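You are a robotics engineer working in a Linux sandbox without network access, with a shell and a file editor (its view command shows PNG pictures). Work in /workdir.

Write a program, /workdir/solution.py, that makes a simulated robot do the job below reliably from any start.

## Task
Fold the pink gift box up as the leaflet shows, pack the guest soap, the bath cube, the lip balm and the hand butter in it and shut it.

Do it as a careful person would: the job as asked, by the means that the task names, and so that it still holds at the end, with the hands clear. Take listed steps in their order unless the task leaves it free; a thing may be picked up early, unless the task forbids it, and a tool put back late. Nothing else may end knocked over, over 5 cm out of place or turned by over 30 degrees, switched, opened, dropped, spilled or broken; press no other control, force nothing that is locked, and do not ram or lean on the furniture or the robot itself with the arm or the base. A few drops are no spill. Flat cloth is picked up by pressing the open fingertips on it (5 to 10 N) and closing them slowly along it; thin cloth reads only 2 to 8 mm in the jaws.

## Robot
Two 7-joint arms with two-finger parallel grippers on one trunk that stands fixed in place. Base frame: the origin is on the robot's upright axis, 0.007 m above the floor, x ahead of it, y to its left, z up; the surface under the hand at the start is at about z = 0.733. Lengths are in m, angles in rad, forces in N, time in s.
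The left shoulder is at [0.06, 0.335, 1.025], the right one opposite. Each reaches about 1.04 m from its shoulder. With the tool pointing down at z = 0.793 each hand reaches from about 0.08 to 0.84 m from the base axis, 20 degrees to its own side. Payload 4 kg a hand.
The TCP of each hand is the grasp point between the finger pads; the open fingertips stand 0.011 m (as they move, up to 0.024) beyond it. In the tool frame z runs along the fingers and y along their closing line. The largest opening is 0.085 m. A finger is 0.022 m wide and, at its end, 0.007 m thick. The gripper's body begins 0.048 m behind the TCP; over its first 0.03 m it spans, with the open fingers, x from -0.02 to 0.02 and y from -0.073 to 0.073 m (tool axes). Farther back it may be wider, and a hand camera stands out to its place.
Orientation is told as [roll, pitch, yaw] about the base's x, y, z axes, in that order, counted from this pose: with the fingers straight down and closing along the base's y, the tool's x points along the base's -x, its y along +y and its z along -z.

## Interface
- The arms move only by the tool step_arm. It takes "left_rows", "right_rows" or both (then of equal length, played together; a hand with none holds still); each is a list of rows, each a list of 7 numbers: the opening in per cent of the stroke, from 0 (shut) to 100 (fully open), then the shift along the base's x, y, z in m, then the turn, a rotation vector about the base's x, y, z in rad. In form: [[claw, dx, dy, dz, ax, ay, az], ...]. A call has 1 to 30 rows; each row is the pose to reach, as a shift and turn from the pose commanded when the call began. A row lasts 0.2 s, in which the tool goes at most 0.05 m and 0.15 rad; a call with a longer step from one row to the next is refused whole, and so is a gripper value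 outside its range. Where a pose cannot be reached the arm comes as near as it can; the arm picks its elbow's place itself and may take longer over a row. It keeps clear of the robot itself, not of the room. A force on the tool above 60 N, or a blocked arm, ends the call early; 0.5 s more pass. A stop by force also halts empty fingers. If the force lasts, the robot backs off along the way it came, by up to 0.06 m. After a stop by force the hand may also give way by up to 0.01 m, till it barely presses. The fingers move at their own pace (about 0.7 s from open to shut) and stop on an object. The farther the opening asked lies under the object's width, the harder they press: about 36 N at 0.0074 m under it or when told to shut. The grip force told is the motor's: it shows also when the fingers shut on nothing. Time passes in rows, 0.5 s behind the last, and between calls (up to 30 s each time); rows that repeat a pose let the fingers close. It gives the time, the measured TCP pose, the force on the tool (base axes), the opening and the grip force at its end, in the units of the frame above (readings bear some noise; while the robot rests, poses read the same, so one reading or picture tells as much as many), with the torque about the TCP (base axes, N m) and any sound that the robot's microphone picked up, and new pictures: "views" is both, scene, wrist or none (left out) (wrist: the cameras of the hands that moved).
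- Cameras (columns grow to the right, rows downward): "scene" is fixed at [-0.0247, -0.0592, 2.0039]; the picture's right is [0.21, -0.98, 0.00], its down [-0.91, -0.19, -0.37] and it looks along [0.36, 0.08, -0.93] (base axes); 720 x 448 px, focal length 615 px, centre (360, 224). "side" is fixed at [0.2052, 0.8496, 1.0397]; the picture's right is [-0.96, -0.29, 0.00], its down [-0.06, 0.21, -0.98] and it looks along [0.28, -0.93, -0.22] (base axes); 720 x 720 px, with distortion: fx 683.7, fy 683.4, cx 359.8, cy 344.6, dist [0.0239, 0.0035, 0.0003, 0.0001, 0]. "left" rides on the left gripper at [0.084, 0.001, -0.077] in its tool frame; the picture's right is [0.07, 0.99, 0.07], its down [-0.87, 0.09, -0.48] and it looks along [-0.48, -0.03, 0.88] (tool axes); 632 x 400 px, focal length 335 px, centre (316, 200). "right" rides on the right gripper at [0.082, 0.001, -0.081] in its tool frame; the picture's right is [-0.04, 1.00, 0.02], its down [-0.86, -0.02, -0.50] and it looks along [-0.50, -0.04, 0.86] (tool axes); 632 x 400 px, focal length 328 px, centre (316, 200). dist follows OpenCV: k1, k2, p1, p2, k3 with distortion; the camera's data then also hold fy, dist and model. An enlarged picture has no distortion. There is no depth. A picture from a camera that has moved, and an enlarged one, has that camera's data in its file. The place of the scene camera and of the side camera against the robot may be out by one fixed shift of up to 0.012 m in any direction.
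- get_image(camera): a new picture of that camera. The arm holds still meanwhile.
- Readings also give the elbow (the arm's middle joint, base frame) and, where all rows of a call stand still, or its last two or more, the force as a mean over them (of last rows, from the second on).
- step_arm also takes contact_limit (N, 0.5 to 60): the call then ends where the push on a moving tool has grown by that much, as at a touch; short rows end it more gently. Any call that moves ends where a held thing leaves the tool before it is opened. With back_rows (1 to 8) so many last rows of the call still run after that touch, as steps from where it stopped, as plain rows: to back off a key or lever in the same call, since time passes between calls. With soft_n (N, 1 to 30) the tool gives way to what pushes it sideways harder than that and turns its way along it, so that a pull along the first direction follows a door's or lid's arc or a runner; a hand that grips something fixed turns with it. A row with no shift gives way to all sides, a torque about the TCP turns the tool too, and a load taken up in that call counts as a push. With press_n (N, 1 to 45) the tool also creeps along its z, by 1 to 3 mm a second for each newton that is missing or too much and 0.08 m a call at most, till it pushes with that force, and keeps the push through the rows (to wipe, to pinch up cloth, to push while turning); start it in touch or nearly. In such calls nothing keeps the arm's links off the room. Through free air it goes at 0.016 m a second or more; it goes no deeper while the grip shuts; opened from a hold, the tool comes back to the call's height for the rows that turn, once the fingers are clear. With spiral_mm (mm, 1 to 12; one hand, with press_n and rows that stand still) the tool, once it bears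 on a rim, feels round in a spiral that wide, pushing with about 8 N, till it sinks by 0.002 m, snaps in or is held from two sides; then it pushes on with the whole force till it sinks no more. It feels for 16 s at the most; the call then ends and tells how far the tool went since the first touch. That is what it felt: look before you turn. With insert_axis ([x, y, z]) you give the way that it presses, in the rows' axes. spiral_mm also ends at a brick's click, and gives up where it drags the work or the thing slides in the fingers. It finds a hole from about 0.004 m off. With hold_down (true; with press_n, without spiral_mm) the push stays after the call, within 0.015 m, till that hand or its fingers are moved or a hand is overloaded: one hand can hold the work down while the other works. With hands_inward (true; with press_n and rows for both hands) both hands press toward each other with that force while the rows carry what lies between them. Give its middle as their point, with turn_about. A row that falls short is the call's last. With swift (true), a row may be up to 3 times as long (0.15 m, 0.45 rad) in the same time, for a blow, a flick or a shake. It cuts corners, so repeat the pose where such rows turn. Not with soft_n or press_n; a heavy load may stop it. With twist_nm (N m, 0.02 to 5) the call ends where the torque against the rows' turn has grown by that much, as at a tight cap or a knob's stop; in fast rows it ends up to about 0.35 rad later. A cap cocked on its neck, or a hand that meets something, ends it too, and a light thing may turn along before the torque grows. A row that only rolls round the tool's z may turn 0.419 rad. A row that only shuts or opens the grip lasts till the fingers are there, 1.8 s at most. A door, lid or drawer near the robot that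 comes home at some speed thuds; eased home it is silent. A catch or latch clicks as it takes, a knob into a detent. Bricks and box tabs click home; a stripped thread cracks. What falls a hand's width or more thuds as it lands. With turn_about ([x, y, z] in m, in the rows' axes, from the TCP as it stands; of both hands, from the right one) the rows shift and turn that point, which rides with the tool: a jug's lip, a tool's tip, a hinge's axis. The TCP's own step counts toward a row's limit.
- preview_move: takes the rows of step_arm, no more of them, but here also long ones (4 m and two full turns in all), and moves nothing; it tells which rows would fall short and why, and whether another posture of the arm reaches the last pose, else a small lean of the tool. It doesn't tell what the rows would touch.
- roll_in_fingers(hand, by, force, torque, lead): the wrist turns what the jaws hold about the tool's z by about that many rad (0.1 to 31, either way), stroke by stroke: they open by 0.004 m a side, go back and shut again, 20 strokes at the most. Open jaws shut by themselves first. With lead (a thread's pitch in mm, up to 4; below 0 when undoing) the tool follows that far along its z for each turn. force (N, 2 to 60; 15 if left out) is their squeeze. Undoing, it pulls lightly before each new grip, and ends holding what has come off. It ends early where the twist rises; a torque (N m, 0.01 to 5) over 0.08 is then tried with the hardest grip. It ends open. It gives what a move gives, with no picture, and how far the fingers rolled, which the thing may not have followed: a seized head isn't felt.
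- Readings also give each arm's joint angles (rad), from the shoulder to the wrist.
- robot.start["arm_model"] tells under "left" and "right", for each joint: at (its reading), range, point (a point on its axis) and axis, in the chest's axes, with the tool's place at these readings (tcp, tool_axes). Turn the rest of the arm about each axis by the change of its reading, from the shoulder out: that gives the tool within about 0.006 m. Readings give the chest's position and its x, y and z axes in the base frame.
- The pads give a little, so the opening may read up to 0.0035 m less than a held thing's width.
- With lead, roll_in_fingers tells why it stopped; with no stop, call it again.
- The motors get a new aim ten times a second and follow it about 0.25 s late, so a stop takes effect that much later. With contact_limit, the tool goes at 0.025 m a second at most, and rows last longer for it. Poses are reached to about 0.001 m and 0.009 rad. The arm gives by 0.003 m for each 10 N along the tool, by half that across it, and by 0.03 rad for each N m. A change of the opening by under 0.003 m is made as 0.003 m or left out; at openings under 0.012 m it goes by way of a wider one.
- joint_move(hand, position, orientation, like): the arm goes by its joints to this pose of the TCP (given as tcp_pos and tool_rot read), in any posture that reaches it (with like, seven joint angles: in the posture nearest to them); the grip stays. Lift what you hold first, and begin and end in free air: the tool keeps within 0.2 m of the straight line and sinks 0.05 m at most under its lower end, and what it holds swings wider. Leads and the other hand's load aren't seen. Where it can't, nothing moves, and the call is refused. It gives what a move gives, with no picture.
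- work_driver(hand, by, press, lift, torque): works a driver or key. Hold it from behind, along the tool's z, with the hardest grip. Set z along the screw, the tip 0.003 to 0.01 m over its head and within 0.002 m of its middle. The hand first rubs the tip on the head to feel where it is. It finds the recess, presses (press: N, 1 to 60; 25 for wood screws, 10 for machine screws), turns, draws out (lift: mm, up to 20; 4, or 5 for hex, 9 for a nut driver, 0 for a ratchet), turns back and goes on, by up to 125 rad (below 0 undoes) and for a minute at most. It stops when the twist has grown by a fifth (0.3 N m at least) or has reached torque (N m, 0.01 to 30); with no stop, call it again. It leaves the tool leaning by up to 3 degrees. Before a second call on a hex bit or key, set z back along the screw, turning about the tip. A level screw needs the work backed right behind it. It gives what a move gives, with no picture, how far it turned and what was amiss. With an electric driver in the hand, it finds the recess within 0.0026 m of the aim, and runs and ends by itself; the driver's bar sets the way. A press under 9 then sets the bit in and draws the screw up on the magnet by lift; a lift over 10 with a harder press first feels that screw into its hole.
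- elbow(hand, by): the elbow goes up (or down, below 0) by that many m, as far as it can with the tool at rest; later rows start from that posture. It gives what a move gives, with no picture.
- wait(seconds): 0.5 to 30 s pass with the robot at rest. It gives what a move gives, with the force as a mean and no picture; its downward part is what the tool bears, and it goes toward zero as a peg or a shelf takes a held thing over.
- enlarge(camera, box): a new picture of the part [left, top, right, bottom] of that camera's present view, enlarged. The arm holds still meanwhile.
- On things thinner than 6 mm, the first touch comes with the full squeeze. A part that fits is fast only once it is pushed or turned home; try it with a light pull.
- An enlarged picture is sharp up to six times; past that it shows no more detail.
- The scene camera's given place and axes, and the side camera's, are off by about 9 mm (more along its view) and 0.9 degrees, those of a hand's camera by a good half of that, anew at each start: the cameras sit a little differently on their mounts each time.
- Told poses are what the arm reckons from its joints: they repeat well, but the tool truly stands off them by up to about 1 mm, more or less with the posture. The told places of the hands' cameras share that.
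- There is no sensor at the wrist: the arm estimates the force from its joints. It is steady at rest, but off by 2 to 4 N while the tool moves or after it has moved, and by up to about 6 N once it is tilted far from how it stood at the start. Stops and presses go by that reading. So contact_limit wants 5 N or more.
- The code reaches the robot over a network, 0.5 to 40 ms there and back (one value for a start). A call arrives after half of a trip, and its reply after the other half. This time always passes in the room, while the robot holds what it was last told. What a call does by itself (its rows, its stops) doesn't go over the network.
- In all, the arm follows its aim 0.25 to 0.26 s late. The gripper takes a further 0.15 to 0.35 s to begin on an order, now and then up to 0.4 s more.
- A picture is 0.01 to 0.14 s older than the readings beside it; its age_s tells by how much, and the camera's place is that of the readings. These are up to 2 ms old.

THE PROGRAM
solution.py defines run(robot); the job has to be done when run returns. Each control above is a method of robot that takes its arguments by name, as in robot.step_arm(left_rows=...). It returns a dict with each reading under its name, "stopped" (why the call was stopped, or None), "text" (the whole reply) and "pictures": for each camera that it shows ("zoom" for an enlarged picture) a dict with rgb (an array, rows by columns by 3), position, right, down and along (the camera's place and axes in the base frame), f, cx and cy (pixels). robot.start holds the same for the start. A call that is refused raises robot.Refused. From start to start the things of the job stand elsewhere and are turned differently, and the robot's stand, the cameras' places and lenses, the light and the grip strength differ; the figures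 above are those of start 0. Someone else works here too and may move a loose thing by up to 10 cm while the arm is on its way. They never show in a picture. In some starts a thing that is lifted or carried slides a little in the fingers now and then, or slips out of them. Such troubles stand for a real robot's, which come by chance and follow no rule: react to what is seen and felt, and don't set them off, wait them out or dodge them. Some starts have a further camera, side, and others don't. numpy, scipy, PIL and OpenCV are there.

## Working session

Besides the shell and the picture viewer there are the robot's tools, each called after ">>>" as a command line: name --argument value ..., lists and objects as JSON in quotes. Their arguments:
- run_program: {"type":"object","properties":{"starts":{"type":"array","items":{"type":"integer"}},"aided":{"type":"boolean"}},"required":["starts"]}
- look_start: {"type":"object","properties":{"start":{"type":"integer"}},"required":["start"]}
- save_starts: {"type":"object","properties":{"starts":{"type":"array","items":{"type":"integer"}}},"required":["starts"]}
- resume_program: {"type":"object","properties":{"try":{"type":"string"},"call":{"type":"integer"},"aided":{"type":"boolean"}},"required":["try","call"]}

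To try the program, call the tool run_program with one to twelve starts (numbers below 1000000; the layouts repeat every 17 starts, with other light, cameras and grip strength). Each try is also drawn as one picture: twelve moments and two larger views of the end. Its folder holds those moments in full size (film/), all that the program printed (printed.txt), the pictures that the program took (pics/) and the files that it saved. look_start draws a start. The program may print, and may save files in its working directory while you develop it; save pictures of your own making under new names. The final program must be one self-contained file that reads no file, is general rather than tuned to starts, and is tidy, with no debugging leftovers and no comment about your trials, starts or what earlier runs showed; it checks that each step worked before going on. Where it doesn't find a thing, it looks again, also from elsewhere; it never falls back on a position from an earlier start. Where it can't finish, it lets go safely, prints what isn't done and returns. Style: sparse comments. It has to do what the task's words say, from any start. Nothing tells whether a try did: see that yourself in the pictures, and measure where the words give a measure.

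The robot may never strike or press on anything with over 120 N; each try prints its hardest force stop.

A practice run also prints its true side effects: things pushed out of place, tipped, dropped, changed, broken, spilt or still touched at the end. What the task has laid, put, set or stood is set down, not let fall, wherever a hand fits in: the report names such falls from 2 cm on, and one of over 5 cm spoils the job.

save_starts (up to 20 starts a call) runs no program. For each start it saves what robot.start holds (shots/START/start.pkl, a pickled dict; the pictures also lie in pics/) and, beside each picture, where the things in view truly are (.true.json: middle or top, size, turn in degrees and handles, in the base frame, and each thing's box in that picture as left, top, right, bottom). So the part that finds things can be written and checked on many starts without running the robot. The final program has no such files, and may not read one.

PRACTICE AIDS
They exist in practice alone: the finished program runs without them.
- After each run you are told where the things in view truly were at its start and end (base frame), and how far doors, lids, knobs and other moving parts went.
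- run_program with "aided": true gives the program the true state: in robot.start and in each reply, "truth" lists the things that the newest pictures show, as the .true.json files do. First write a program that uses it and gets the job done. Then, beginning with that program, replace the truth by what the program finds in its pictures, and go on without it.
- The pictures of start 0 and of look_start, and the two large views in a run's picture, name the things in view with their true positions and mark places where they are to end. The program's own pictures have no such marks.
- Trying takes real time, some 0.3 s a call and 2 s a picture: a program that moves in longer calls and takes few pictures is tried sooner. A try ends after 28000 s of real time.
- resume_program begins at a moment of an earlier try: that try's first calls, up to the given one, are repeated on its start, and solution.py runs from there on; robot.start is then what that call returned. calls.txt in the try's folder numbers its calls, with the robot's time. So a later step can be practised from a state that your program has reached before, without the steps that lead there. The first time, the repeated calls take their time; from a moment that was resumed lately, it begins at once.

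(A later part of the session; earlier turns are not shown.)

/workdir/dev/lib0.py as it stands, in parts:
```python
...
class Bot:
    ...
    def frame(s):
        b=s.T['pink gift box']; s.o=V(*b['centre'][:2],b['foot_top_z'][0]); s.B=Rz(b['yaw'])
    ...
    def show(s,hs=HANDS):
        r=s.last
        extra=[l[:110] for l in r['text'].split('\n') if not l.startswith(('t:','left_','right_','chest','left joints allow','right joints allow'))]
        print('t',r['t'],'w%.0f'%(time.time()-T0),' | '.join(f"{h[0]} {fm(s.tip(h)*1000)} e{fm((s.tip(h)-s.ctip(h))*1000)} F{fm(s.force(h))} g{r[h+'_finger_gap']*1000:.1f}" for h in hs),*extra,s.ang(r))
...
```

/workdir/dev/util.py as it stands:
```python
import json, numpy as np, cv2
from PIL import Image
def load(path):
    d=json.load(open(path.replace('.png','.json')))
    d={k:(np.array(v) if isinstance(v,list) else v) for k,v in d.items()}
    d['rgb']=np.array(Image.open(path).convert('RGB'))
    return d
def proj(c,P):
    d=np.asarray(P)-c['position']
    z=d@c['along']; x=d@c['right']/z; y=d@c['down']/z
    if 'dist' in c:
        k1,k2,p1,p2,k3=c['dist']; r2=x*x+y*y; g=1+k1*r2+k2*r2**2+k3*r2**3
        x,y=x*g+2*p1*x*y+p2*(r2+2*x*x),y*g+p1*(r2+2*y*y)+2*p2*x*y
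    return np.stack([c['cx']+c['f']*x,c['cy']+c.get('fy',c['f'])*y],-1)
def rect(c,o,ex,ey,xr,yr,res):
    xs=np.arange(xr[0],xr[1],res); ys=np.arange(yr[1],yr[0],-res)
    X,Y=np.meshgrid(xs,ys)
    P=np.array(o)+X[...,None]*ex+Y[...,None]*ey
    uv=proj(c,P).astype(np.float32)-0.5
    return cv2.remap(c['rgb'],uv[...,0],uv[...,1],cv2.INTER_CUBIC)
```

```bash
cd /workdir; cat > dev/geo.py <<'E'
import sys; sys.path.insert(0,'dev')
from util import *
import collections,glob
acc=collections.defaultdict(list)
for s in range(20):
  T={}
  for f in glob.glob(f'shots/{s}/pics/*.true.json'):
    for t in json.load(open(f))['things']: T[t['name']]=t
  b=T['pink gift box']; a=np.radians(b['yaw'])
  if 'pink gift box lid' in T:
    d=np.array(T['pink gift box lid']['centre'])-np.array(T.get('pink gift box front wall',b)['centre']); a=np.arctan2(d[1],d[0])-np.pi/2
  B=np.array([[np.cos(a),np.sin(a)],[-np.sin(a),np.cos(a)]])
  for n,t in T.items():
    if 'pivot' in t: acc[n].append(np.r_[B@(np.array(t['pivot'][:2])-b['centre'][:2]),B@(np.array(t['centre'][:2])-b['centre'][:2]),t['shut_open'][0]/1000])
for n in sorted(acc): print(n,len(acc[n]),np.round(np.mean(acc[n],0)*1000,1),np.round(np.std(acc[n],0)*1000,1))
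c=load('runs/002_start16/pics/008_zoom.png')
a=np.radians(-137); ex=np.array([np.cos(a),np.sin(a),0]); ey=np.array([-np.sin(a),np.cos(a),0])
im=rect(c,(.409,.134,.7415),ex,ey,(-.24,.24),(-.13,.29),.0003).copy()
for x in np.arange(-.24,.24,.01): cv2.line(im,(int((x+.24)/.0003),0),(int((x+.24)/.0003),8),(255,255,0),1)
Image.fromarray(im).save('/tmp/m.png')
E
python3 dev/geo.py
```

```text
pink gift box back wall 20 [-0.1 53.9  0.  83.1 90. ] [0.5 0.4 0.5 0.4 0. ]
pink gift box front wall 14 [ -0.  -54.    0.1 -82.7  90. ] [0.4 0.3 0.4 0.5 0. ]
pink gift box left back ear 16 [ -87.5   83.6 -110.9   81.5   90. ] [0.5 0.4 0.4 0.5 0. ]
pink gift box left front ear 6 [ -87.4  -84.  -111.   -81.5   90. ] [0.4 0.3 0.5 0.3 0. ]
pink gift box left inner wall 6 [-155.6   -0.4 -184.4   -0.4   90. ] [0.5 0.4 0.3 0.5 0. ]
pink gift box left lid wing 14 [ -79.6  162.7 -100.7  165.    90. ] [0.7 0.4 0.7 0.4 0. ]
pink gift box left outer wall 15 [-9.080e+01 -1.000e-01 -1.199e+02 -3.000e-01  9.000e+01] [0.4 0.4 0.5 0.4 0. ]
pink gift box left wall top 9 [-148.7   -0.4 -152.4   -0.5   90. ] [0.4 0.2 0.4 0.5 0. ]
pink gift box lid 15 [3.000e-01 1.120e+02 1.000e-01 1.643e+02 9.000e+01] [0.4 0.5 0.3 0.4 0. ]
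pink gift box right back ear 15 [ 87.5  83.6 111.2  81.6  90. ] [0.4 0.5 0.3 0.4 0. ]
pink gift box right front ear 5 [ 87.5 -83.6 111.2 -81.4  90. ] [0.6 0.6 0.6 0.5 0. ]
pink gift box right inner wall 5 [1.555e+02 1.000e-01 1.841e+02 4.000e-01 9.000e+01] [0.1 0.6 0.5 0.5 0. ]
pink gift box right lid wing 12 [ 79.4 162.6 100.6 165.1  90. ] [0.6 0.5 0.6 0.4 0. ]
pink gift box right outer wall 15 [9.090e+01 1.000e-01 1.201e+02 1.000e-01 9.000e+01] [0.4 0.4 0.4 0.5 0. ]
pink gift box right wall top 9 [148.7   0.  152.5   0.   90. ] [0.4 0.6 0.3 0.7 0. ]
pink gift box tuck flap 7 [2.000e-01 2.163e+02 1.000e-01 2.422e+02 9.000e+01] [0.3 0.3 0.5 0.5 0. ]
```

View /tmp/m.png

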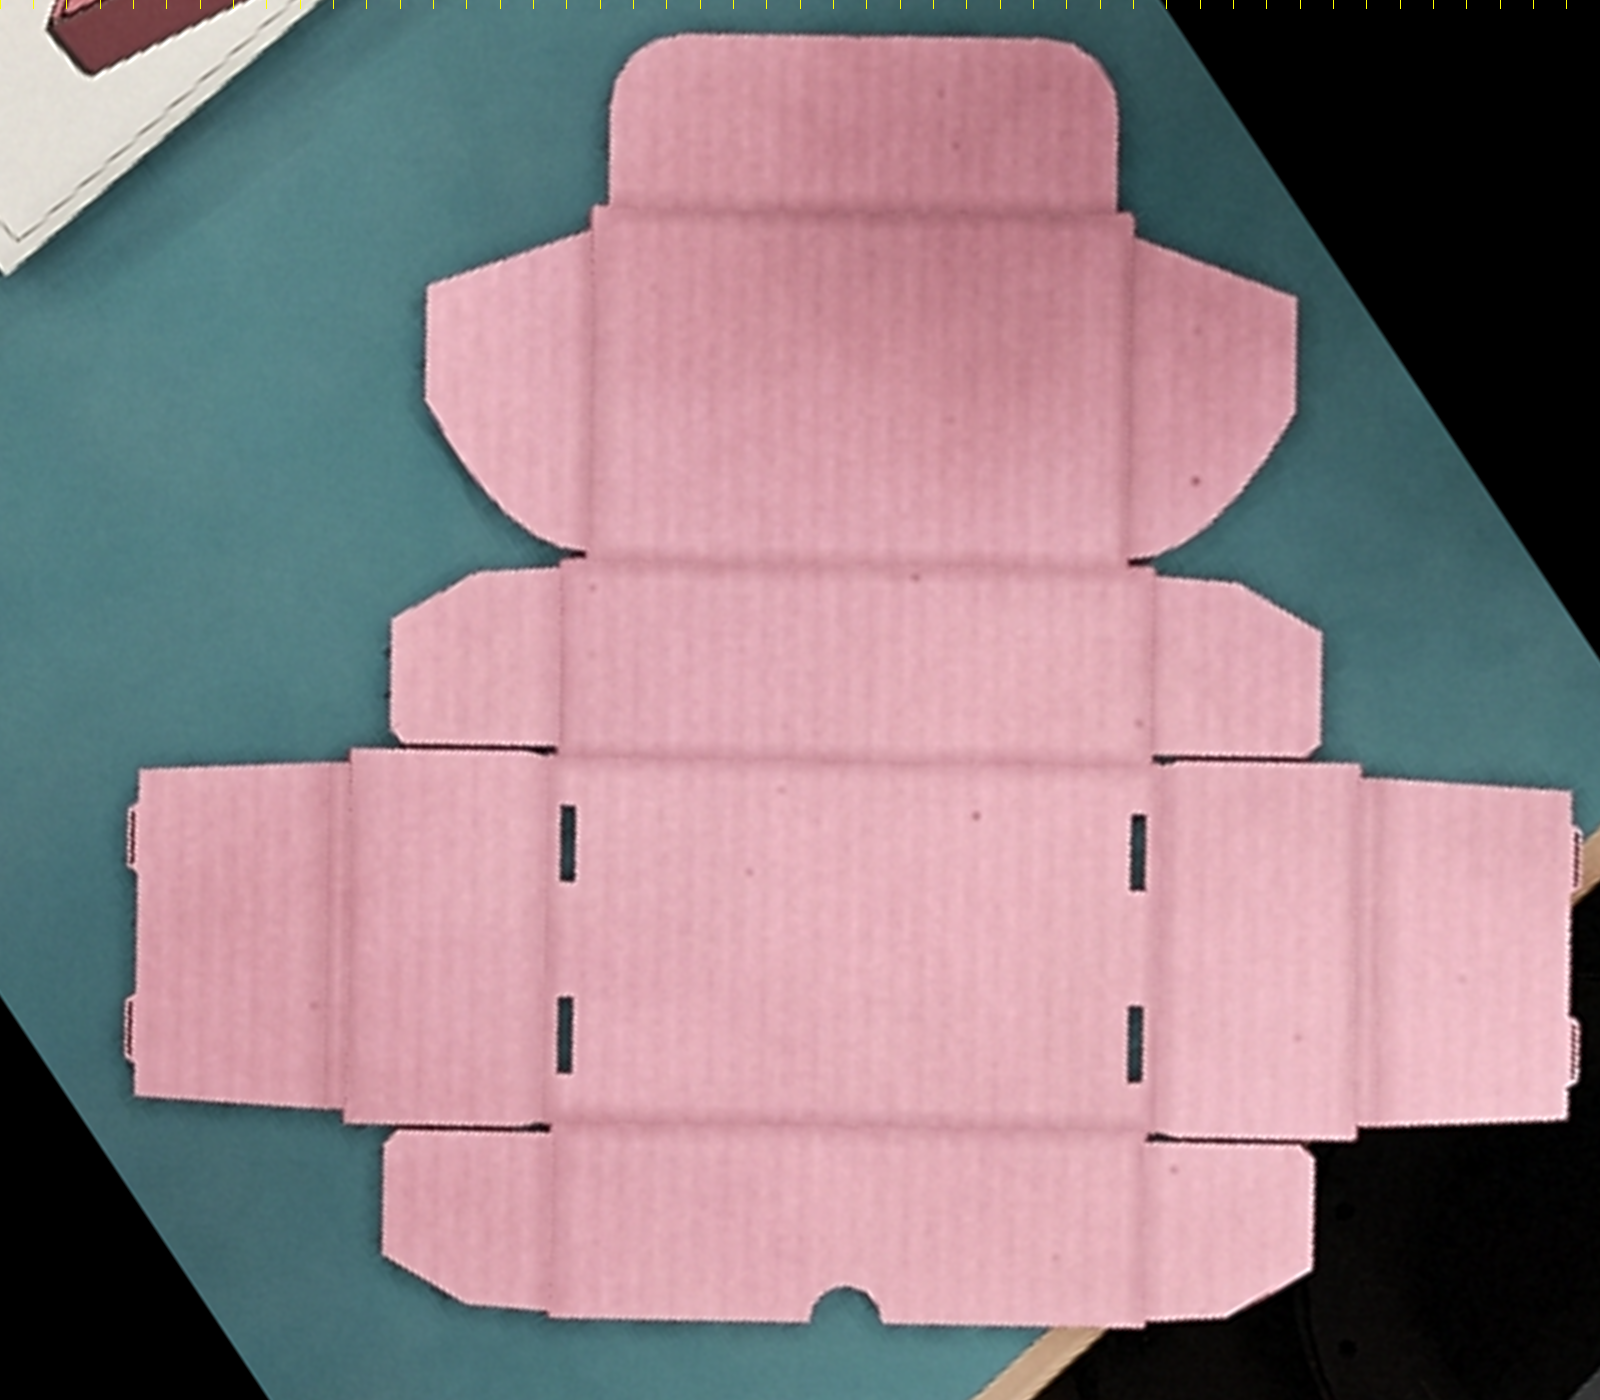

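```bash
cd /workdir; for g in egl osmesa; do MUJOCO_GL=$g python3 -c "
import mujoco
m=mujoco.MjModel.from_xml_string('<mujoco><worldbody><geom size=\".1\"/></worldbody></mujoco>');d=mujoco.MjData(m)
r=mujoco.Renderer(m);r.update_scene(d);print(r.render().shape)" 2>&1 | tail -1; done
python3 - <<'E'
import pickle
s=pickle.load(open('shots/0/start.pkl','rb'))
print(s.keys()); print(s['arm_model']); print(s['text'][:1500])
E
```

```text
AttributeError: 'NoneType' object has no attribute 'eglQueryString'
AttributeError: 'NoneType' object has no attribute 'glGetError'
dict_keys(['stopped', 'text', 't', 'left_tcp_pos', 'left_tool_rot', 'left_wrist_force', 'left_moment', 'left_finger_gap', 'left_gripper_force', 'left_joint angles', 'left_elbow', 'right_tcp_pos', 'right_tool_rot', 'right_wrist_force', 'right_moment', 'right_finger_gap', 'right_gripper_force', 'right_joint angles', 'right_elbow', 'chest position', 'chest axes', 'pictures', 'arm_model'])
{'left': {'at': [0.03979, 0.38066, -0.67282, 1.4275, 0.23649, 1.41494, 2.42793], 'range': [[-3.05433, 3.05433], [-2.19911, 2.19911], [-3.05433, 3.05433], [0.03491, 2.53073], [-3.05433, 3.05433], [-2.04204, 2.04204], [-3.05433, 3.05433]], 'point': [[0.06, 0.33, -0.1284], [0.0602, 0.3354, 0.0], [0.1386, 0.3386, 0.1953], [0.2128, 0.3307, 0.3921], [0.3645, 0.191, 0.3613], [0.4434, 0.1223, 0.3449], [0.4434, 0.1221, 0.1775]], 'axis': [[0.0, 0.0, -1.0], [0.0398, 0.9992, 0.0], [0.3712, -0.0148, 0.9284], [0.6093, 0.7584, -0.2315], [0.7465, -0.6471, -0.1549], [0.655, 0.7557, -0.0001], [0.0002, -0.0003, -1.0]], 'slides': [False, False, False, False, False, False, False], 'tcp': [0.4434, 0.1221, 0.0354], 'tool_axes': [[-1.0, 0.0004, -0.0002], [0.0004, 1.0, -0.0003], [0.0002, -0.0003, -1.0]]}, 'right': {'at': [-0.28746, 0.56182, -0.99815, 1.36136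, 0.46618, 1.46398, 2.4555], 'range': [[-3.05433, 3.05433], [-2.19911, 2.19911], [-3.05433, 3.05433], [0.03491, 2.53073], [-3.05433, 3.05433], [-2.04204, 2.04204], [-3.05433, 3.05433]], 'point': [[0.06, -0.33, -0.1284], [0.0585, -0.3352, 0.0], [0.1641, -0.373, 0.178], [0.2683, -0.4002, 0.3589], [0.4253, -0.2643, 0.3396], [0.5066, -0.1975, 0.3283], [0.5065, -0.1972, 0.1609]], 'axis': [[0.0, 0.0, 1.0], [0.2835, 0.959, 0.0], [-0.5109, 0.151, -0.8463], [-0.5285, 0.7213, 0.4478], [-0.7694, -0.6298, 0.1064], [-0.6334, 0.7739, 0.0009], [0.0004, -0.0009, 1.0]], 'slides': [False, False, False, False, False, False, False], 'tcp': [0.5064, -0.1971, 0.0188], 'tool_axes': [[-1.0, 0.0002, 0.0004], [0.0002, 1.0, 0.0009], [-0.0004, 0.0009, -1.0]]}}
t: 0.0
left_tcp_pos: [0.4433, 0.1223, 1.0602]
left_tool_rot: [0.0, 0.0, 0.0]
left_wrist_force: [0.0, 0.2, 0.1]
left_moment: [-0.02, -0.01, -0.03]
left_finger_gap: 0.0853
left_gripper_force: 0.1
left_joint angles: [0.04, 0.38, -0.674, 1.428, 0.236, 1.415, 2.428]
left_elbow: [0.2131, 0.3309, 1.417]
right_tcp_pos: [0.5065, -0.1969, 1.0438]
right_tool_rot: [0.0, 0.0, 0.0]
right_wrist_force: [0.0, -0.1, 0.0]
right_moment: [0.02, -0.01, -0.01]
right_finger_gap: 0.0853
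right_gripper_force: 0.0
right_joint angles: [-0.288, 0.562, -0.998, 1.361, 0.466, 1.464, 2.456]
right_elbow: [0.268, -0.3998, 1.3838]
chest position: [-0.0, 0.0001, 1.0249]
chest axes: [[1.0, 0.0003, 0.0], [-0.0003, 1.0, 0.0], [0.0, 0.0, 1.0]]
```

```bash
cd /workdir; cat > dev/a_base.py <<'E'
"""Folds the pink gift box, packs the four gifts and shuts the lid.

Lengths are in mm and angles in degrees. The box frame has its origin on the table under the
middle of the box's floor, x along the box to the right, y toward the lid and z up.
"""
import cv2
import numpy as np
from scipy.spatial.transform import Rotation

SIDE = {'left': -1, 'right': 1}
OTHER = {'left': 'right', 'right': 'left'}
TOOL_DOWN = np.diag([-1., 1., -1.])
CARD = 3.0


class Failed(Exception):
    pass


def vec(*a):
    return np.array(a, float)


def rot(x=0., y=0., z=0.):
    return cv2.Rodrigues(np.radians(vec(x, y, z)))[0]


def polar(r, a):
    return r * vec(np.cos(np.radians(a)), np.sin(np.radians(a)))


def wrap(a, period=360):
    return (a + period / 2) % period - period / 2


def span(a, b, step):
    return np.linspace(a, b, int(np.ceil(abs(b - a) / step)) + 1)


def make_panels():
    """name: (parent, point on the crease, axis of the crease, outline on the flat blank)"""
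    def whole(half):
        return half + [(-x, y) for x, y in half[::-1]]

    panels = {
        'floor': (None, (0, 0), (0, 0), whole([(90.8, -54), (90.8, 54)])),
        'front wall': ('floor', (0, -54), (-1, 0), whole([(4, -101.7), (9, -106), (10.5, -111.4),
                                                          (87.5, -111.4), (87.5, -54)])),
        'back wall': ('floor', (0, 54), (1, 0), whole([(87.5, 54), (87.5, 112)])),
        'lid': ('back wall', (0, 112), (1, 0), whole([(79.5, 112), (79.5, 216.3)])),
        'tuck flap': ('lid', (0, 216.3), (1, 0), whole([(74.5, 216.3), (74.5, 247), (72, 257),
                                                        (63.5, 265.5), (53, 268)])),
    }
    ear = [(87.5, 56.5), (133, 56.5), (136.5, 60.5), (136.5, 93), (112, 106.5), (87.5, 109)]
    wing = [(79.5, 114), (88, 115.7), (103, 125), (116, 140.5), (128, 159.5), (128, 193), (79.5, 209.5)]
    for side, s in SIDE.items():
        for name, parent, at, outline in (
                ('front ear', 'front wall', 87.5, [(x, -y) for x, y in ear[::-1]]),
                ('back ear', 'back wall', 87.5, ear),
                ('lid wing', 'lid', 79.5, wing),
                ('outer wall', 'floor', 90.8, [(90.8, -55), (148.7, -55.3), (148.7, 55.3), (90.8, 55)]),
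                ('wall top', side + ' outer wall', 148.7, [(148.7, -51), (155.5, -51), (155.5, 51), (148.7, 51)]),
                ('inner wall', side + ' wall top', 155.5, [(155.5, -51), (210.7, -48), (210.7, 48), (155.5, 51)])):
            panels[f'{side} {name}'] = (parent, (s * at, 0), (0, -s), [(s * x, y) for x, y in outline[::s]])
    return panels


PANELS = make_panels()


def tip_offset(gap):
    """How far the fingertips stand beyond the TCP at this opening."""
    return np.sqrt(57.5 ** 2 - (gap / 2 - 5.7) ** 2) - 33


def tool_pose(aim):
    """An aim is fingertip x, y, z, lean of the wrist along x and y, yaw and gap, in the base frame."""
    axes = rot(-aim[4], aim[3]) @ rot(z=aim[5]) @ TOOL_DOWN
    return aim[:3] - axes[:, 2] * tip_offset(aim[6]), axes


def turn_between(a, b):
    return Rotation.from_matrix(b @ a.T).as_rotvec()


class Arms:
    def __init__(self, robot):
        self.robot = robot
        self.reading = robot.start
        self.aim = {h: self.measured(h) for h in SIDE}

    def measured(self, hand):
        turn = Rotation.from_euler('xyz', self.reading[hand + '_tool_rot']).as_matrix()
        up = turn[:, 2]
        lean = up[:2] * np.degrees(np.arccos(np.clip(up[2], -1, 1))) / max(np.hypot(*up[:2]), 1e-9)
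        flat = rot(lean[1], -lean[0]) @ turn
        middle = -SIDE[hand] * 90
        yaw = middle + wrap(np.degrees(np.arctan2(flat[1, 0], flat[0, 0])) - middle)
        gap = min(self.gap(hand), 85)
        tip = 1000 * vec(*self.reading[hand + '_tcp_pos']) - up * tip_offset(gap)
        return np.r_[tip, lean, yaw, gap]

    def gap(self, hand):
        return max(0., 1000 * self.reading[hand + '_finger_gap'])

    def force(self, hand):
        return vec(*self.reading[hand + '_wrist_force'])

    def move(self, ways, step=45., hold=0, **options):
        """Leads each hand through its list of aims, at most `step` mm a row."""
        ways = {h: list(np.reshape(w, (-1, 7))) for h, w in ways.items()}
        now = {h: self.aim[h] for h in ways}
        rows = []
        for i in range(max(map(len, ways.values()))):
            goal = {h: w[min(i, len(w) - 1)] for h, w in ways.items()}
            count = 1
            for h in ways:
                shift, turn = np.linalg.norm((goal[h] - now[h])[:6].reshape(2, 3), axis=1)
                reach = abs(tip_offset(goal[h][6]) - tip_offset(now[h][6]))
                count = max(count, shift / step, turn / 8.3, (shift + reach + .45 * turn) / 49)
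            count = int(np.ceil(count - 1e-6))
            rows += [{h: now[h] + (goal[h] - now[h]) * k / count for h in ways} | {'gap': goal}
                     for k in range(1, count + 1)]
            now = goal
        rows += rows[-1:] * hold
        for first in range(0, len(rows), 30):
            part = rows[first:first + 30]
            call = {}
            for h in ways:
                place, axes = tool_pose(self.aim[h])
                call[h + '_rows'] = [np.r_[row['gap'][h][6] / .85, (tool_pose(row[h])[0] - place) / 1000,
                                           turn_between(axes, tool_pose(row[h])[1])].tolist() for row in part]
            self.reading = self.robot.step_arm(**call, **options)
            for h in ways:
                self.aim[h] = part[-1][h].copy()
            if self.reading['stopped']:
                for h in ways:
                    self.aim[h][:6] = self.measured(h)[:6]
                return self.reading['stopped']
        return None

    def wait(self, seconds):
        self.reading = self.robot.wait(seconds=seconds)

E
cat > dev/sim.py <<'E'
import sys,os; sys.path.insert(0,os.path.dirname(__file__))
import numpy as np, mujoco, cv2
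from a_base import *
from PIL import Image
def S(*a): return ' '.join('%g'%x for x in np.r_[a])
def short(n): return ''.join('G' if w=='wing' else w[0] for w in n.split())
def bar(a,b,hx,ht,name):
    a,b=vec(*a),vec(*b); d=b-a
    return f'<geom name="{name}" class="h" type="box" pos="{S(0,(a+b)/2)}" size="{S(hx,np.hypot(*d)/2,ht)}" euler="{np.degrees(np.arctan2(d[1],d[0]))} 0 0"/>'
def hand(h,mu):
    f='';eq='';act=''
    for k in (0,1):
        n=f'{h}{k}'
        f+=f'''<body euler="0 0 {180*k}" gravcomp="1"><body pos="0 .0306 .0549" gravcomp="1"><joint name="{n}d" axis="1 0 0" class="f"/>
        {bar((0,0),(.036,-.0043),.0115,.006,n+'drv')}{bar((.0315,-.00376),(.0376,.0435),.0115,.006,n+'cpl')}
        <body pos="0 .0376 .0435" gravcomp="1"><joint name="{n}f" axis="-1 0 0" class="f"/>{bar((.005,-.002),(-.021,.0075),.0135,.0065,n+'knu')}
        <geom name="{n}pad" class="h" type="box" pos="0 -.02225 .03225" size=".011 .00325 .01875" friction="{mu}" priority="1"/>
        <geom name="{n}bak" class="h" type="box" pos="0 -.01575 .028" size=".011 .00325 .017" friction="{mu}" priority="1"/></body></body>
        <body pos="0 .0132 .0609" gravcomp="1"><joint name="{n}s" axis="1 0 0" class="f"/>{bar((0,0),(.037,.044),.0185,.006,n+'lnk')}</body></body>'''
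        eq+=f'<joint joint1="{n}f" joint2="{h}0d"/><joint joint1="{n}s" joint2="{h}0d"/>'
    eq+=f'<joint joint1="{h}1d" joint2="{h}0d"/>'
    sl=''.join(f'<joint name="{h}{a}" type="slide" axis="{S(np.eye(3)[i])}" stiffness="{k}" damping="90" armature="1"/>' for i,(a,k) in enumerate(zip('xyz',(1200,1200,2500))))
    b=f'''<body name="{h}" gravcomp="1">{sl}<joint name="{h}r" type="ball" stiffness="40" damping="2" armature=".02"/>
    <inertial pos="0 0 0" mass=".3" diaginertia=".001 .001 .001"/><body pos="0 0 -.1388" gravcomp="1">
    <geom name="{h}_body" class="h" type="box" pos="0 0 .05" size=".03 .0425 .025"/><geom name="{h}_wrist" class="h" type="cylinder" pos="0 0 -.085" size=".045 .115"/>
    <geom name="{h}_cam" class="h" type="box" pos=".088 0 .046" size=".015 .018 .015" euler="0 -29 0"/><geom name="{h}_brk" class="h" type="box" pos=".06 0 .035" size=".025 .005 .004"/>{f}</body></body>'''
    return b,eq,f'<position name="{h}" joint="{h}0d" kp="60" kv="2" forcerange="-4 4"/>'
ITEMS={'guest soap':('box',(.0305,.0195,.011),(-.035,.045)),'bath cube':('box',(.0185,.0185,.012),(.035,-.045)),'lip balm':('cylinder',(.0195,.0095),(-.035,-.045)),'hand butter':('cylinder',(.0205,.0115),(.035,.045))}
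class Sim:
    class Refused(Exception): pass
    def __init__(s,keep=.565,mu=.9,muc=.5,mut=.5,stiff=1.,edge=-.088,tuck_latch=False):
        s.keep=keep; s.stiff=stiff; s.tuck_latch=tuck_latch
        meshes=[]; s.L={}
        def body(n,pp):
            par,p,ax,out=PANELS[n]; p=vec(*p,0)/1000; out=np.array(out)/1000-p[:2]
            meshes.append(f'<mesh name="{n}" vertex="{S(np.ravel([[x,y,z] for x,y in out for z in (-.0015,.0015)]))}"/>')
            if par: on=out[np.abs(out@vec(ax[1],ax[0]))<1e-5]; s.L[n]=np.linalg.norm(on[0]-on[1])
            j=f'<joint name="{n}" axis="{S(ax,0)}" damping=".002" armature="2e-5" frictionloss="{.075*s.L[n]}" solreffriction=".003 1" solimpfriction=".999 .9999 .001"/>' if par else '<freejoint name="box"/>'
            return f'<body name="{n}" pos="{S(p-pp)}" {"" if par else "euler=%s0 0 -90%s"%(chr(34),chr(34))}>{j}<geom name="{short(n)}" type="mesh" mesh="{n}" density="170" friction="{muc}" contype="1" conaffinity="7"/>'+''.join(body(c,p) for c in PANELS if PANELS[c][0]==n)+'</body>'
        bx=body('floor',-vec(.4,.15,.7415)); H=[hand(h,mu) for h in 'LR']
        it=''.join(f'<body name="{n}" pos="{S(.46+p[1],-.2-p[0],.74+z[-1])}"><freejoint/><geom name="{n.split()[1]}" type="{t}" size="{S(z)}" density="900" friction=".5" conaffinity="7"/></body>' for n,(t,z,p) in ITEMS.items())
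        xml=f'''<mujoco><option timestep=".001" integrator="implicitfast" cone="elliptic" impratio="10"><flag multiccd="enable"/></option>
        <default><geom solref=".003 1" solimp=".97 .995 .001"/><equality solref=".003 1" solimp=".99 .999 .001"/><default class="h"><geom density="100"/></default><default class="f"><joint armature=".003" damping=".02"/></default></default>
        <asset>{''.join(meshes)}</asset><worldbody><geom name="table" type="box" pos="{.4+edge+.4} 0 .72" size=".4 .7 .02" friction="{mut}" conaffinity="7"/>
        {bx}{it}{H[0][0].replace('class="h"','class="h" contype="2" conaffinity="4"')}{H[1][0].replace('class="h"','class="h" contype="4" conaffinity="2"')}</worldbody>
        <equality>{H[0][1]}{H[1][1]}</equality><actuator>{H[0][2]}{H[1][2]}</actuator></mujoco>'''
        s.m=m=mujoco.MjModel.from_xml_string(xml); s.d=d=mujoco.MjData(m)
        s.cmd={'left':(vec(.44,.3,1.06),TOOL_DOWN),'right':(vec(.5,-.2,1.04),TOOL_DOWN)}; s.g={'left':0.,'right':0.}; s.gt=dict(s.g)
        for h in SIDE:
            s.setaim(h,*s.cmd[h]); a=s.adr(h); d.qpos[a:a+7]=m.qpos_spring[a:a+7]
        s.N=list(s.L); s.ja=np.array([m.joint(n).qposadr[0] for n in s.N]); s.ji=np.array([m.joint(n).id for n in s.N]); s.Ls=np.array([s.L[n] for n in s.N])*stiff
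        s.rest=np.zeros(len(s.N)); s.peak=s.rest.copy(); s.latched=set(); s.sound=''
        s.crease(0); mujoco.mj_forward(m,d); s.start=s.read(None); s.frames=[]; s.cont={}
    def adr(s,h): return s.m.joint(h[0].upper()+'x').qposadr[0]
    def setaim(s,h,p,R):
        a=s.adr(h); s.m.qpos_spring[a:a+3]=p; q=np.zeros(4); mujoco.mju_mat2Quat(q,np.ravel(R)); s.m.qpos_spring[a+3:a+7]=q
    def crease(s,dt):
        q=s.d.qpos[s.ja]; s.peak=np.maximum(s.peak,abs(q)); br=s.peak>.22
        sg=np.sign(q); r=s.rest*sg; a=abs(q)
        r=np.where(br&(a>.1),np.maximum(r,(s.keep-.11)*a),r); r=np.where(br,r+np.maximum(s.keep*a-r,0)*dt/3,r); s.rest=np.where(sg!=0,r*sg,s.rest)
        s.m.qpos_spring[s.ja]=s.rest; s.m.jnt_stiffness[s.ji]=s.Ls*np.where(br,np.minimum(5.5,1.1/((1.11-s.keep)*np.maximum(s.peak,.1))),5.5)
        for sd in SIDE:
            i=[s.N.index(sd+x) for x in (' outer wall',' wall top',' inner wall')]
            b=s.d.body(sd+' inner wall'); f=s.d.body('floor')
            t=f.xmat.reshape(3,3).T@(b.xpos+b.xmat.reshape(3,3)@vec(SIDE[sd]*.0578,0,0)-f.xpos)
            if sd not in s.latched and abs(t[0]*SIDE[sd]-.084)<.0015 and t[2]<.0022 and dt: s.latched.add(sd); s.sound+=' click'
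            if sd in s.latched: s.m.qpos_spring[s.ja[i]]=np.pi/2; s.m.jnt_stiffness[s.ji[i]]=4
    def tick(s,dt=.01):
        for i,h in enumerate(SIDE):
            s.g[h]+=np.clip(s.gt[h]-s.g[h],-1.15*dt,1.15*dt); s.d.ctrl[i]=s.g[h]
        mujoco.mj_step(s.m,s.d,10); s.crease(dt)
        s.k=getattr(s,'k',0)+1
        if s.k%4==0:
            f=np.zeros(6); now={}
            for i,c in enumerate(s.d.contact):
                a,b=sorted(s.m.geom(g).name for g in c.geom)
                if 'table' in (a,b) and a[0] not in 'LR': continue
                mujoco.mj_contactForce(s.m,s.d,i,f); k=(a[0]+a[2:] if a[0] in 'LR' else a)+'/'+b; now[k]=now.get(k,0)+f[0]
            for k,v in now.items(): s.cont[k]=max(s.cont.get(k,0),v)
    def F(s,h):
        a=s.adr(h); return (s.d.qpos[a:a+3]-s.m.qpos_spring[a:a+3])*vec(1200,1200,2500)
    def step_arm(s,left_rows=None,right_rows=None,contact_limit=None,views=None):
        rows={h:np.array(r) for h,r in (('left',left_rows),('right',right_rows)) if r is not None}
        c0=dict(s.cmd); stop=None
        for h,r in rows.items():
            assert len(r)<=30 and np.linalg.norm(np.diff(np.vstack([np.zeros(3),r[:,1:4]]),axis=0),axis=1).max()<=.05
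        for i in range(len(r)):
            tg={h:(c0[h][0]+r[i,1:4],cv2.Rodrigues(r[i,4:7].copy())[0]@c0[h][1]) for h,r in rows.items()}
            dv={h:turn_between(s.cmd[h][1],tg[h][1]) for h in rows}
            for h,r in rows.items():
                assert np.linalg.norm(dv[h])<=.15
                s.gt[h]=np.arcsin(37/57.5)-np.arcsin((r[i,0]*.426-5.7)/57.5)+(.06 if r[i,0]<.1 else 0)
            for k in range(1,21):
                for h in rows: s.setaim(h,s.cmd[h][0]+(tg[h][0]-s.cmd[h][0])*k/20,cv2.Rodrigues(dv[h]*k/20)[0]@s.cmd[h][1])
                s.tick()
            s.cmd.update(tg)
        for k in range(50): s.tick()
        return s.read(stop)
    def wait(s,seconds):
        for k in range(int(seconds*10)): s.tick(); s.crease(.09)
        return s.read(None)
    def get_image(s,camera): return s.read(None)
    def read(s,stop):
        r={'stopped':stop,'text':s.sound,'t':round(s.d.time,1),'pictures':{}}; s.sound=''
        for h in SIDE:
            b=s.d.body(h[0].upper()); q=s.d.joint(h[0].upper()+'0d').qpos[0]
            r[h+'_tcp_pos']=b.xpos.copy(); r[h+'_tool_rot']=Rotation.from_matrix(b.xmat.reshape(3,3)@TOOL_DOWN).as_euler('xyz'); r[h+'_wrist_force']=s.F(h)
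            r[h+'_finger_gap']=2*(.0575*np.sin(np.arcsin(37/57.5)-q)+.0057); r[h+'_gripper_force']=0
        def th(n,name,hz):
            b=s.d.body(n); R=b.xmat.reshape(3,3)
            return dict(name=name,centre=list(b.xpos),yaw=np.degrees(np.arctan2(R[1,0],R[0,0])),tilt=np.degrees(np.arccos(min(1,R[2,2]))),foot_top_z=[b.xpos[2]-hz,b.xpos[2]+hz])
        r['truth']=[th('floor','pink gift box',.0015)]+[dict(name='pink gift box '+n,now=np.degrees(q)) for n,q in zip(s.N,s.d.qpos[s.ja])]+[dict(th(n,n,z[-1]),size=[2*z[0],2*z[-2],2*z[-1]]) for n,(t,z,p) in ITEMS.items()]
        return r
    def snap(s,label='',eye=(250,-330,260),at=(0,10,60),f=520,w=440,h=330):
        o=s.d.body('floor').xpos*vec(1,1,0)+vec(0,0,.74); B=rot(z=-90); e=o+B@vec(*eye)/1000; z=o+B@vec(*at)/1000-e; z/=np.linalg.norm(z); x=np.cross(z,[0,0,1]); x/=np.linalg.norm(x); y=np.cross(z,x)
        u,v=np.meshgrid(np.arange(w)-w/2,np.arange(h)-h/2); D=z+u[...,None]/f*x+v[...,None]/f*y; D/=np.linalg.norm(D,axis=2,keepdims=True)
        gid=np.zeros(w*h,np.int32); dist=np.zeros(w*h); nrm=np.zeros(w*h*3)
        mujoco.mj_multiRay(s.m,s.d,e,D.ravel(),None,1,-1,gid,dist,nrm,w*h,5.)
        names=[s.m.geom(i).name for i in range(s.m.ngeom)]
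        col=np.array([(120,120,170) if n[0]=='L' else (120,160,120) if n[0]=='R' else (170,200,220) if n=='table' else (250,220,60) if n in('soap','cube','balm','butter') else (255,160,180) for n in names]+[(255,255,255)],float)
        sh=.6+.4*(nrm.reshape(-1,3)@vec(-.35,-.45,.82)); im=(col[gid]*sh[:,None]).reshape(h,w,3); G=gid.reshape(h,w)
        im[1:,1:][(G[1:,1:]!=G[:-1,1:])|(G[1:,1:]!=G[1:,:-1])]*=.4; im=im.astype(np.uint8).copy(); cv2.putText(im,label,(3,14),0,.5,(0,0,0),1); s.frames.append(im)
    def sheet(s,cols=4):
        if not s.frames: return
        fr=s.frames+[s.frames[0]*0]*(-len(s.frames)%cols); Image.fromarray(np.vstack([np.hstack(fr[i:i+cols]) for i in range(0,len(fr),cols)])).save('/tmp/m.png')
E
sed -i 's|<joint name="{n}d" axis="1 0 0" class="f"/>|<joint name="{n}d" axis="1 0 0" class="f" range="-1 45.7" solreflimit=".003 1" solimplimit=".99 .999 .001"/>|' dev/sim.py
cd dev; python3 -c "
from sim import *; import time
s=Sim(); a=Arms(s); t=time.time(); print(a.aim)
a.move({'right':vec(400,100,800,0,-40,0,0),'left':vec(400,220,780,0,30,90,40)}); print(time.time()-t,s.d.time,a.measured('right'),a.measured('left')); s.snap('x'); print(time.time()-t); s.sheet(1)"
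```

```text
{'left': array([ 440.        ,  300.        , 1048.81844276,    0.        ,
          0.        ,    0.        ,   85.        ]), 'right': array([ 500.        , -200.        , 1028.81844276,    0.        ,
          0.        ,    0.        ,   85.        ])}
0.3791017532348633 2.8999999999997916 [ 4.00000170e+02  1.00001813e+02  7.99997251e+02 -1.20239745e-05
 -3.99999744e+01 -4.29350655e-06  7.20392320e-02] [ 4.00000067e+02  2.20006185e+02  7.80010481e+02 -4.51114530e-06
  2.99999921e+01  9.00000004e+01  4.00941176e+01]
0.4624195098876953
```

View /tmp/m.png

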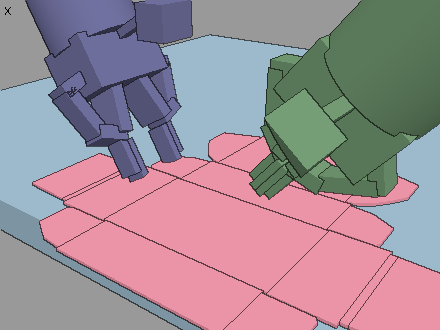

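```bash
cd /workdir/dev; cat > c_job.py <<'E'

class Job:
    def __init__(self, robot):
        self.robot = robot
        self.arms = Arms(robot)
        self.origin = np.zeros(3)
        self.yaw = -90.
        self.angle = dict.fromkeys(PANELS, 0.)

    def at(self, hand, x, y, z, out=0., back=0., spin=0., gap=0., point=(0, 0, 0)):
        """The aim that puts `point` (from the fingertips, hand upright) at a place in the box frame.

        x and the lean `out` count toward the hand's own side; `spin` turns its camera inward.
        """
        s = SIDE[hand]
        tip = vec(s * x, y, z) - rot(-back, s * out) @ (vec(*point) * (s, 1, 1))
        frame = rot(z=self.yaw)
        lean = frame @ vec(s * out, back, 0)
        return np.r_[self.origin + frame @ tip, lean[:2], self.yaw + 90 - s * spin, gap]

    def go(self, hand, *aims, **options):
        stop = self.arms.move({hand: aims}, **options)
        if stop and 'contact_limit' not in options:
            raise Failed(f'the {hand} arm was stopped: {stop}')
        return stop

    def both(self, **options):
        ways = {h: options.pop(h) for h in SIDE}
        stop = self.arms.move(ways, **options)
        if stop:
            raise Failed(f'an arm was stopped: {stop}')

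    def shifted(self, hand, x=0., y=0., z=0., gap=None):
        aim = self.arms.aim[hand].copy()
        aim[:3] += rot(z=self.yaw) @ vec(SIDE[hand] * x, y, z)
        if gap is not None:
            aim[6] = gap
        return aim

    def press(self, hand, x, y, force, out=35, back=0, step=10):
        self.go(hand, self.at(hand, x, y, CARD + 2.5 - .42 * force, out, back), step=step)

    def under_front_edge(self, hinge, angle, bite):
        y, z = polar(111.4 + hinge - bite, angle)
        return self.at('right', 30, hinge - y, z, 0, -18, 90, point=(0, 13, 16))

    def break_back_crease(self):
        under = self.under_front_edge
        self.both(left=self.at('left', 0, 84, 60, 35, 8), right=under(54, 0, -14) + vec(0, 0, 60, 0, 0, 0, 0))
        self.both(left=self.at('left', 0, 84, 15, 35, 8), right=under(54, 0, -14), step=20)
        self.press('left', 0, 84, 22, back=8)
        self.go('right', under(54, 0, 7), step=7)
        self.go('right', *[under(54, a, 7) for a in span(3, 46, 5)], step=15)
        self.arms.wait(3)
        self.go('right', *[under(54, a, b) for a, b in ((38, 6), (30, 3), (22, -2), (16, -14))], step=15)
        self.both(left=self.at('left', 0, 84, 60, 35), right=under(54, 0, -16))

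    def raise_front_wall(self):
        def behind(angle):
            y, z = vec(-54, 1.5) + polar(45, 180 - angle) + polar(1.5, 270 - angle)
            return self.at('right', 30, y, z, 0, -18, 90, point=(0, np.interp(angle, (100, 150), (12, 5)), np.interp(angle, (100, 150), (5, 0))))

        under = self.under_front_edge
        self.go('left', self.at('left', 30, 20, 50, 35))
        self.press('left', 30, 20, 25)
        self.locate()
        self.go('right', under(-54, 0, -8), under(-54, 0, 10), step=7)
        self.go('right', *[under(-54, a, np.interp(a, (10, 50), (10, 3))) for a in span(5, 60, 7)], step=8)
        self.go('right', *[behind(a) for a in span(75, 160, 10)], step=10)
        self.arms.wait(7)
        self.go('right', *[behind(a) for a in span(150, 70, 12)], step=12)
        self.go('right', self.shifted('right', y=-10), self.shifted('right', y=-10, z=70))

    def raise_back_wall(self):
        def behind(angle, r, x, out, back=0):
            y, z = vec(54, 1.5) + polar(r, angle) + polar(12, angle - 90)
            return self.at('right', x, y, z, out, back)

        self.go('left', self.shifted('left', z=30), self.at('left', 45, -5, 20, 40))
        self.press('left', 45, -5, 25, 40)
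        self.locate()
        self.go('right', self.at('right', 150, 20, 120, 40), behind(25, 186, 100, 58), behind(10, 186, 100, 58))
        self.go('right', *[behind(a, 184, 52, 58) for a in span(10, 80, 6)], step=22)
E
cat > d_dev.py <<'E'

import time
def fm(v): return '['+' '.join('%.0f'%x for x in v)+']'
def short(n): return ''.join('G' if w=='wing' else w[0] for w in n.split())
class Dev(Job):
    verbose=True
    def __init__(s,robot):
        Job.__init__(s,robot); s.T={}; s.shown={}; s.note(robot.start); s.sim=hasattr(robot,'snap')
        mv,wt=s.arms.move,s.arms.wait
        def move(ways,*a,**k):
            r=mv(ways,*a,**k); s.log(ways); return r
        def wait(t): wt(t); s.log({})
        s.arms.move,s.arms.wait=move,wait
    def note(s,r):
        for t in r.get('truth') or []: s.T[t['name'].replace('pink gift box ','')]=t
    def log(s,hs):
        import sys
        r=s.arms.reading; s.note(r); B=rot(z=s.yaw).T; o=[]
        f=sys._getframe(2)
        while f.f_code.co_name in ('go','both','press'): f=f.f_back
        for h in hs:
            e=B@(s.arms.measured(h)-s.arms.aim[h])[:3]; F=B@s.arms.force(h); ea=(s.arms.measured(h)-s.arms.aim[h])[3:6]
            if abs(e).max()>1.7 or abs(F).max()>3.5: o.append(f'{h[0].upper()}e{fm(e)}F{fm(F)}')
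            if abs(ea).max()>2.5: o.append(f'{h[0].upper()}rot{fm(ea)}')
            if abs(s.arms.gap(h)-s.arms.aim[h][6])>1.5: o.append(f'{h[0].upper()}gap{s.arms.gap(h):.1f}')
        b=s.T.get('pink gift box')
        if b:
            v=np.r_[B@(vec(*b['centre'])*1000-s.origin)-(0,0,1.5),b['yaw']-s.yaw,b['tilt']]
            if abs(v).max()>1.6: o.append('box'+fm(v))
        for n,t in s.T.items():
            if 'now' in t and abs(t['now']-s.shown.get(n,0))>1.4: s.shown[n]=t['now']; o.append('%s=%.0f'%(short(n),t['now']))
        if s.sim:
            o.append('| '+' '.join('%s:%.0f'%kv for kv in s.robot.cont.items() if kv[1]>.15)); s.robot.cont={}
            if s.robot.film: s.robot.snap('%s %d'%(r['t'],f.f_lineno),**s.robot.view)
        o+=[l[:160] for l in r['text'].split('\n') if l and not l.startswith(('t:','left_','right_','chest','left joints allow','right joints allow'))]
        if s.verbose and o: print(r['t'],f.f_code.co_name[-6:],*o)
    def locate(s,*a,**k):
        if 'pink gift box' not in s.T: s.note(s.robot.get_image(camera='scene'))
        b=s.T['pink gift box']; z=s.origin[2] or b['foot_top_z'][0]*1000-(0 if s.sim else .5)
        s.origin=vec(b['centre'][0]*1000,b['centre'][1]*1000,z); s.yaw=b['yaw']
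        for n in PANELS:
            if n in s.T: s.angle[n]=s.T[n]['now']
E
cat > rs.py <<'E'
"""rs.py LOAD SAVE 'code' [film] [k=v ...]"""
import sys,pickle,os; os.chdir('/workdir/dev')
from sim import *
G=dict(globals()); 
for f in ('c_job.py','d_dev.py'): exec(compile(open(f).read(),f,'exec'),G)
kw=dict(a.split('=') for a in sys.argv[4:] if '=' in a); kw={k:eval(v) for k,v in kw.items()}
view={k:kw.pop(k) for k in ('eye','at','f') if k in kw}
s=Sim(**kw); s.film='film' in sys.argv; s.view=view
K=('cmd','g','gt','rest','peak','latched')
if sys.argv[1]!='-':
    st=pickle.load(open('/tmp/st_'+sys.argv[1],'rb')); s.d.qpos[:]=st['q']; s.m.qpos_spring[:]=st['qs']; s.d.time=st['t']
    for k in K: setattr(s,k,st[k])
    s.crease(0); mujoco.mj_forward(s.m,s.d); s.start=s.read(None)
j=G['Dev'](s); j.origin[2]=740; j.locate()
if sys.argv[1]!='-': j.arms.aim=st['aim']; j.shown=st['shown']
try: exec(sys.argv[3],dict(G,j=j,s=s))
finally: s.sheet()
pickle.dump(dict({k:getattr(s,k) for k in K},q=s.d.qpos.copy(),qs=s.m.qpos_spring.copy(),t=s.d.time,aim=j.arms.aim,shown=j.shown),open('/tmp/st_'+sys.argv[2],'wb'))
E
time python3 rs.py - a 'j.break_back_crease(); j.raise_front_wall(); j.raise_back_wall()' film eye=400,-120,200 at=0,40,50
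```

```text
2.9 crease | 
4.0 crease | 
4.9 crease Le[-0 -0 12]F[-0 -0 30] | Lpad/bw:31
6.0 crease Re[0 -7 -0]F[0 -8 -0] | Lpad/bw:30 Rbak/fw:8
8.5 crease Re[0 -3 1]F[0 -3 1] box[0 16 38 0 45] fw=4 bw=45 | Rbak/fw:8 Lpad/bw:30
8.8 crease box[0 16 38 0 45] | Rbak/fw:2 Lpad/bw:30
10.9 crease box[0 5 21 0 23] fw=1 bw=22 | Rbak/fw:3 Lpad/bw:30
11.8 crease box[0 5 21 0 22] | Lpad/bw:21
12.7 t_wall box[0 5 21 0 22] | 
14.4 t_wall Le[-0 0 12]F[-0 0 30] | Lpad/f:31
15.9 t_wall Re[0 -9 -0]F[1 -11 -0] | Lpad/f:32 Rbak/fw:11
18.2 t_wall Re[0 -3 -0]F[0 -4 -0] fw=57 | Lpad/f:31 Rbak/fw:11
20.9 t_wall Re[0 -14 10]F[0 -17 24] box[0 3 0 1 0] fw=136 lfe=-12 rfe=-12 bw=21 | Lpad/f:34 Rbak/fw:6 lfe/low:18 rfe/row:18 f/lfe:151 f/rfe:151 Rpad/fw:30
21.6 t_wall box[0 4 -0 1 0] | f/lfe:146 f/rfe:146 Lpad/f:32 Rpad/fw:29 lfe/low:14 rfe/row:14
23.7 t_wall box[0 5 0 1 0] fw=80 lfe=-1 rfe=-1 | f/lfe:133 f/rfe:133 Lpad/f:36 Rpad/fw:26 lfe/low:13 rfe/row:13 Rbak/fw:3
24.8 t_wall box[0 5 0 1 0] | Lpad/f:38
25.7 k_wall box[0 5 0 1 0] | Lpad/f:15
26.8 k_wall Le[-0 -0 12]F[-0 -0 31] box[0 5 0 2 0] | Lpad/f:35
31.3 k_wall bw=23 | Lpad/f:39
34.8 k_wall fw=79 bw=74 l=9 tf=3 | Lpad/f:36 Rbak/tf:2
real	0m5.866s
user	0m5.966s
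sys	0m0.082s
```

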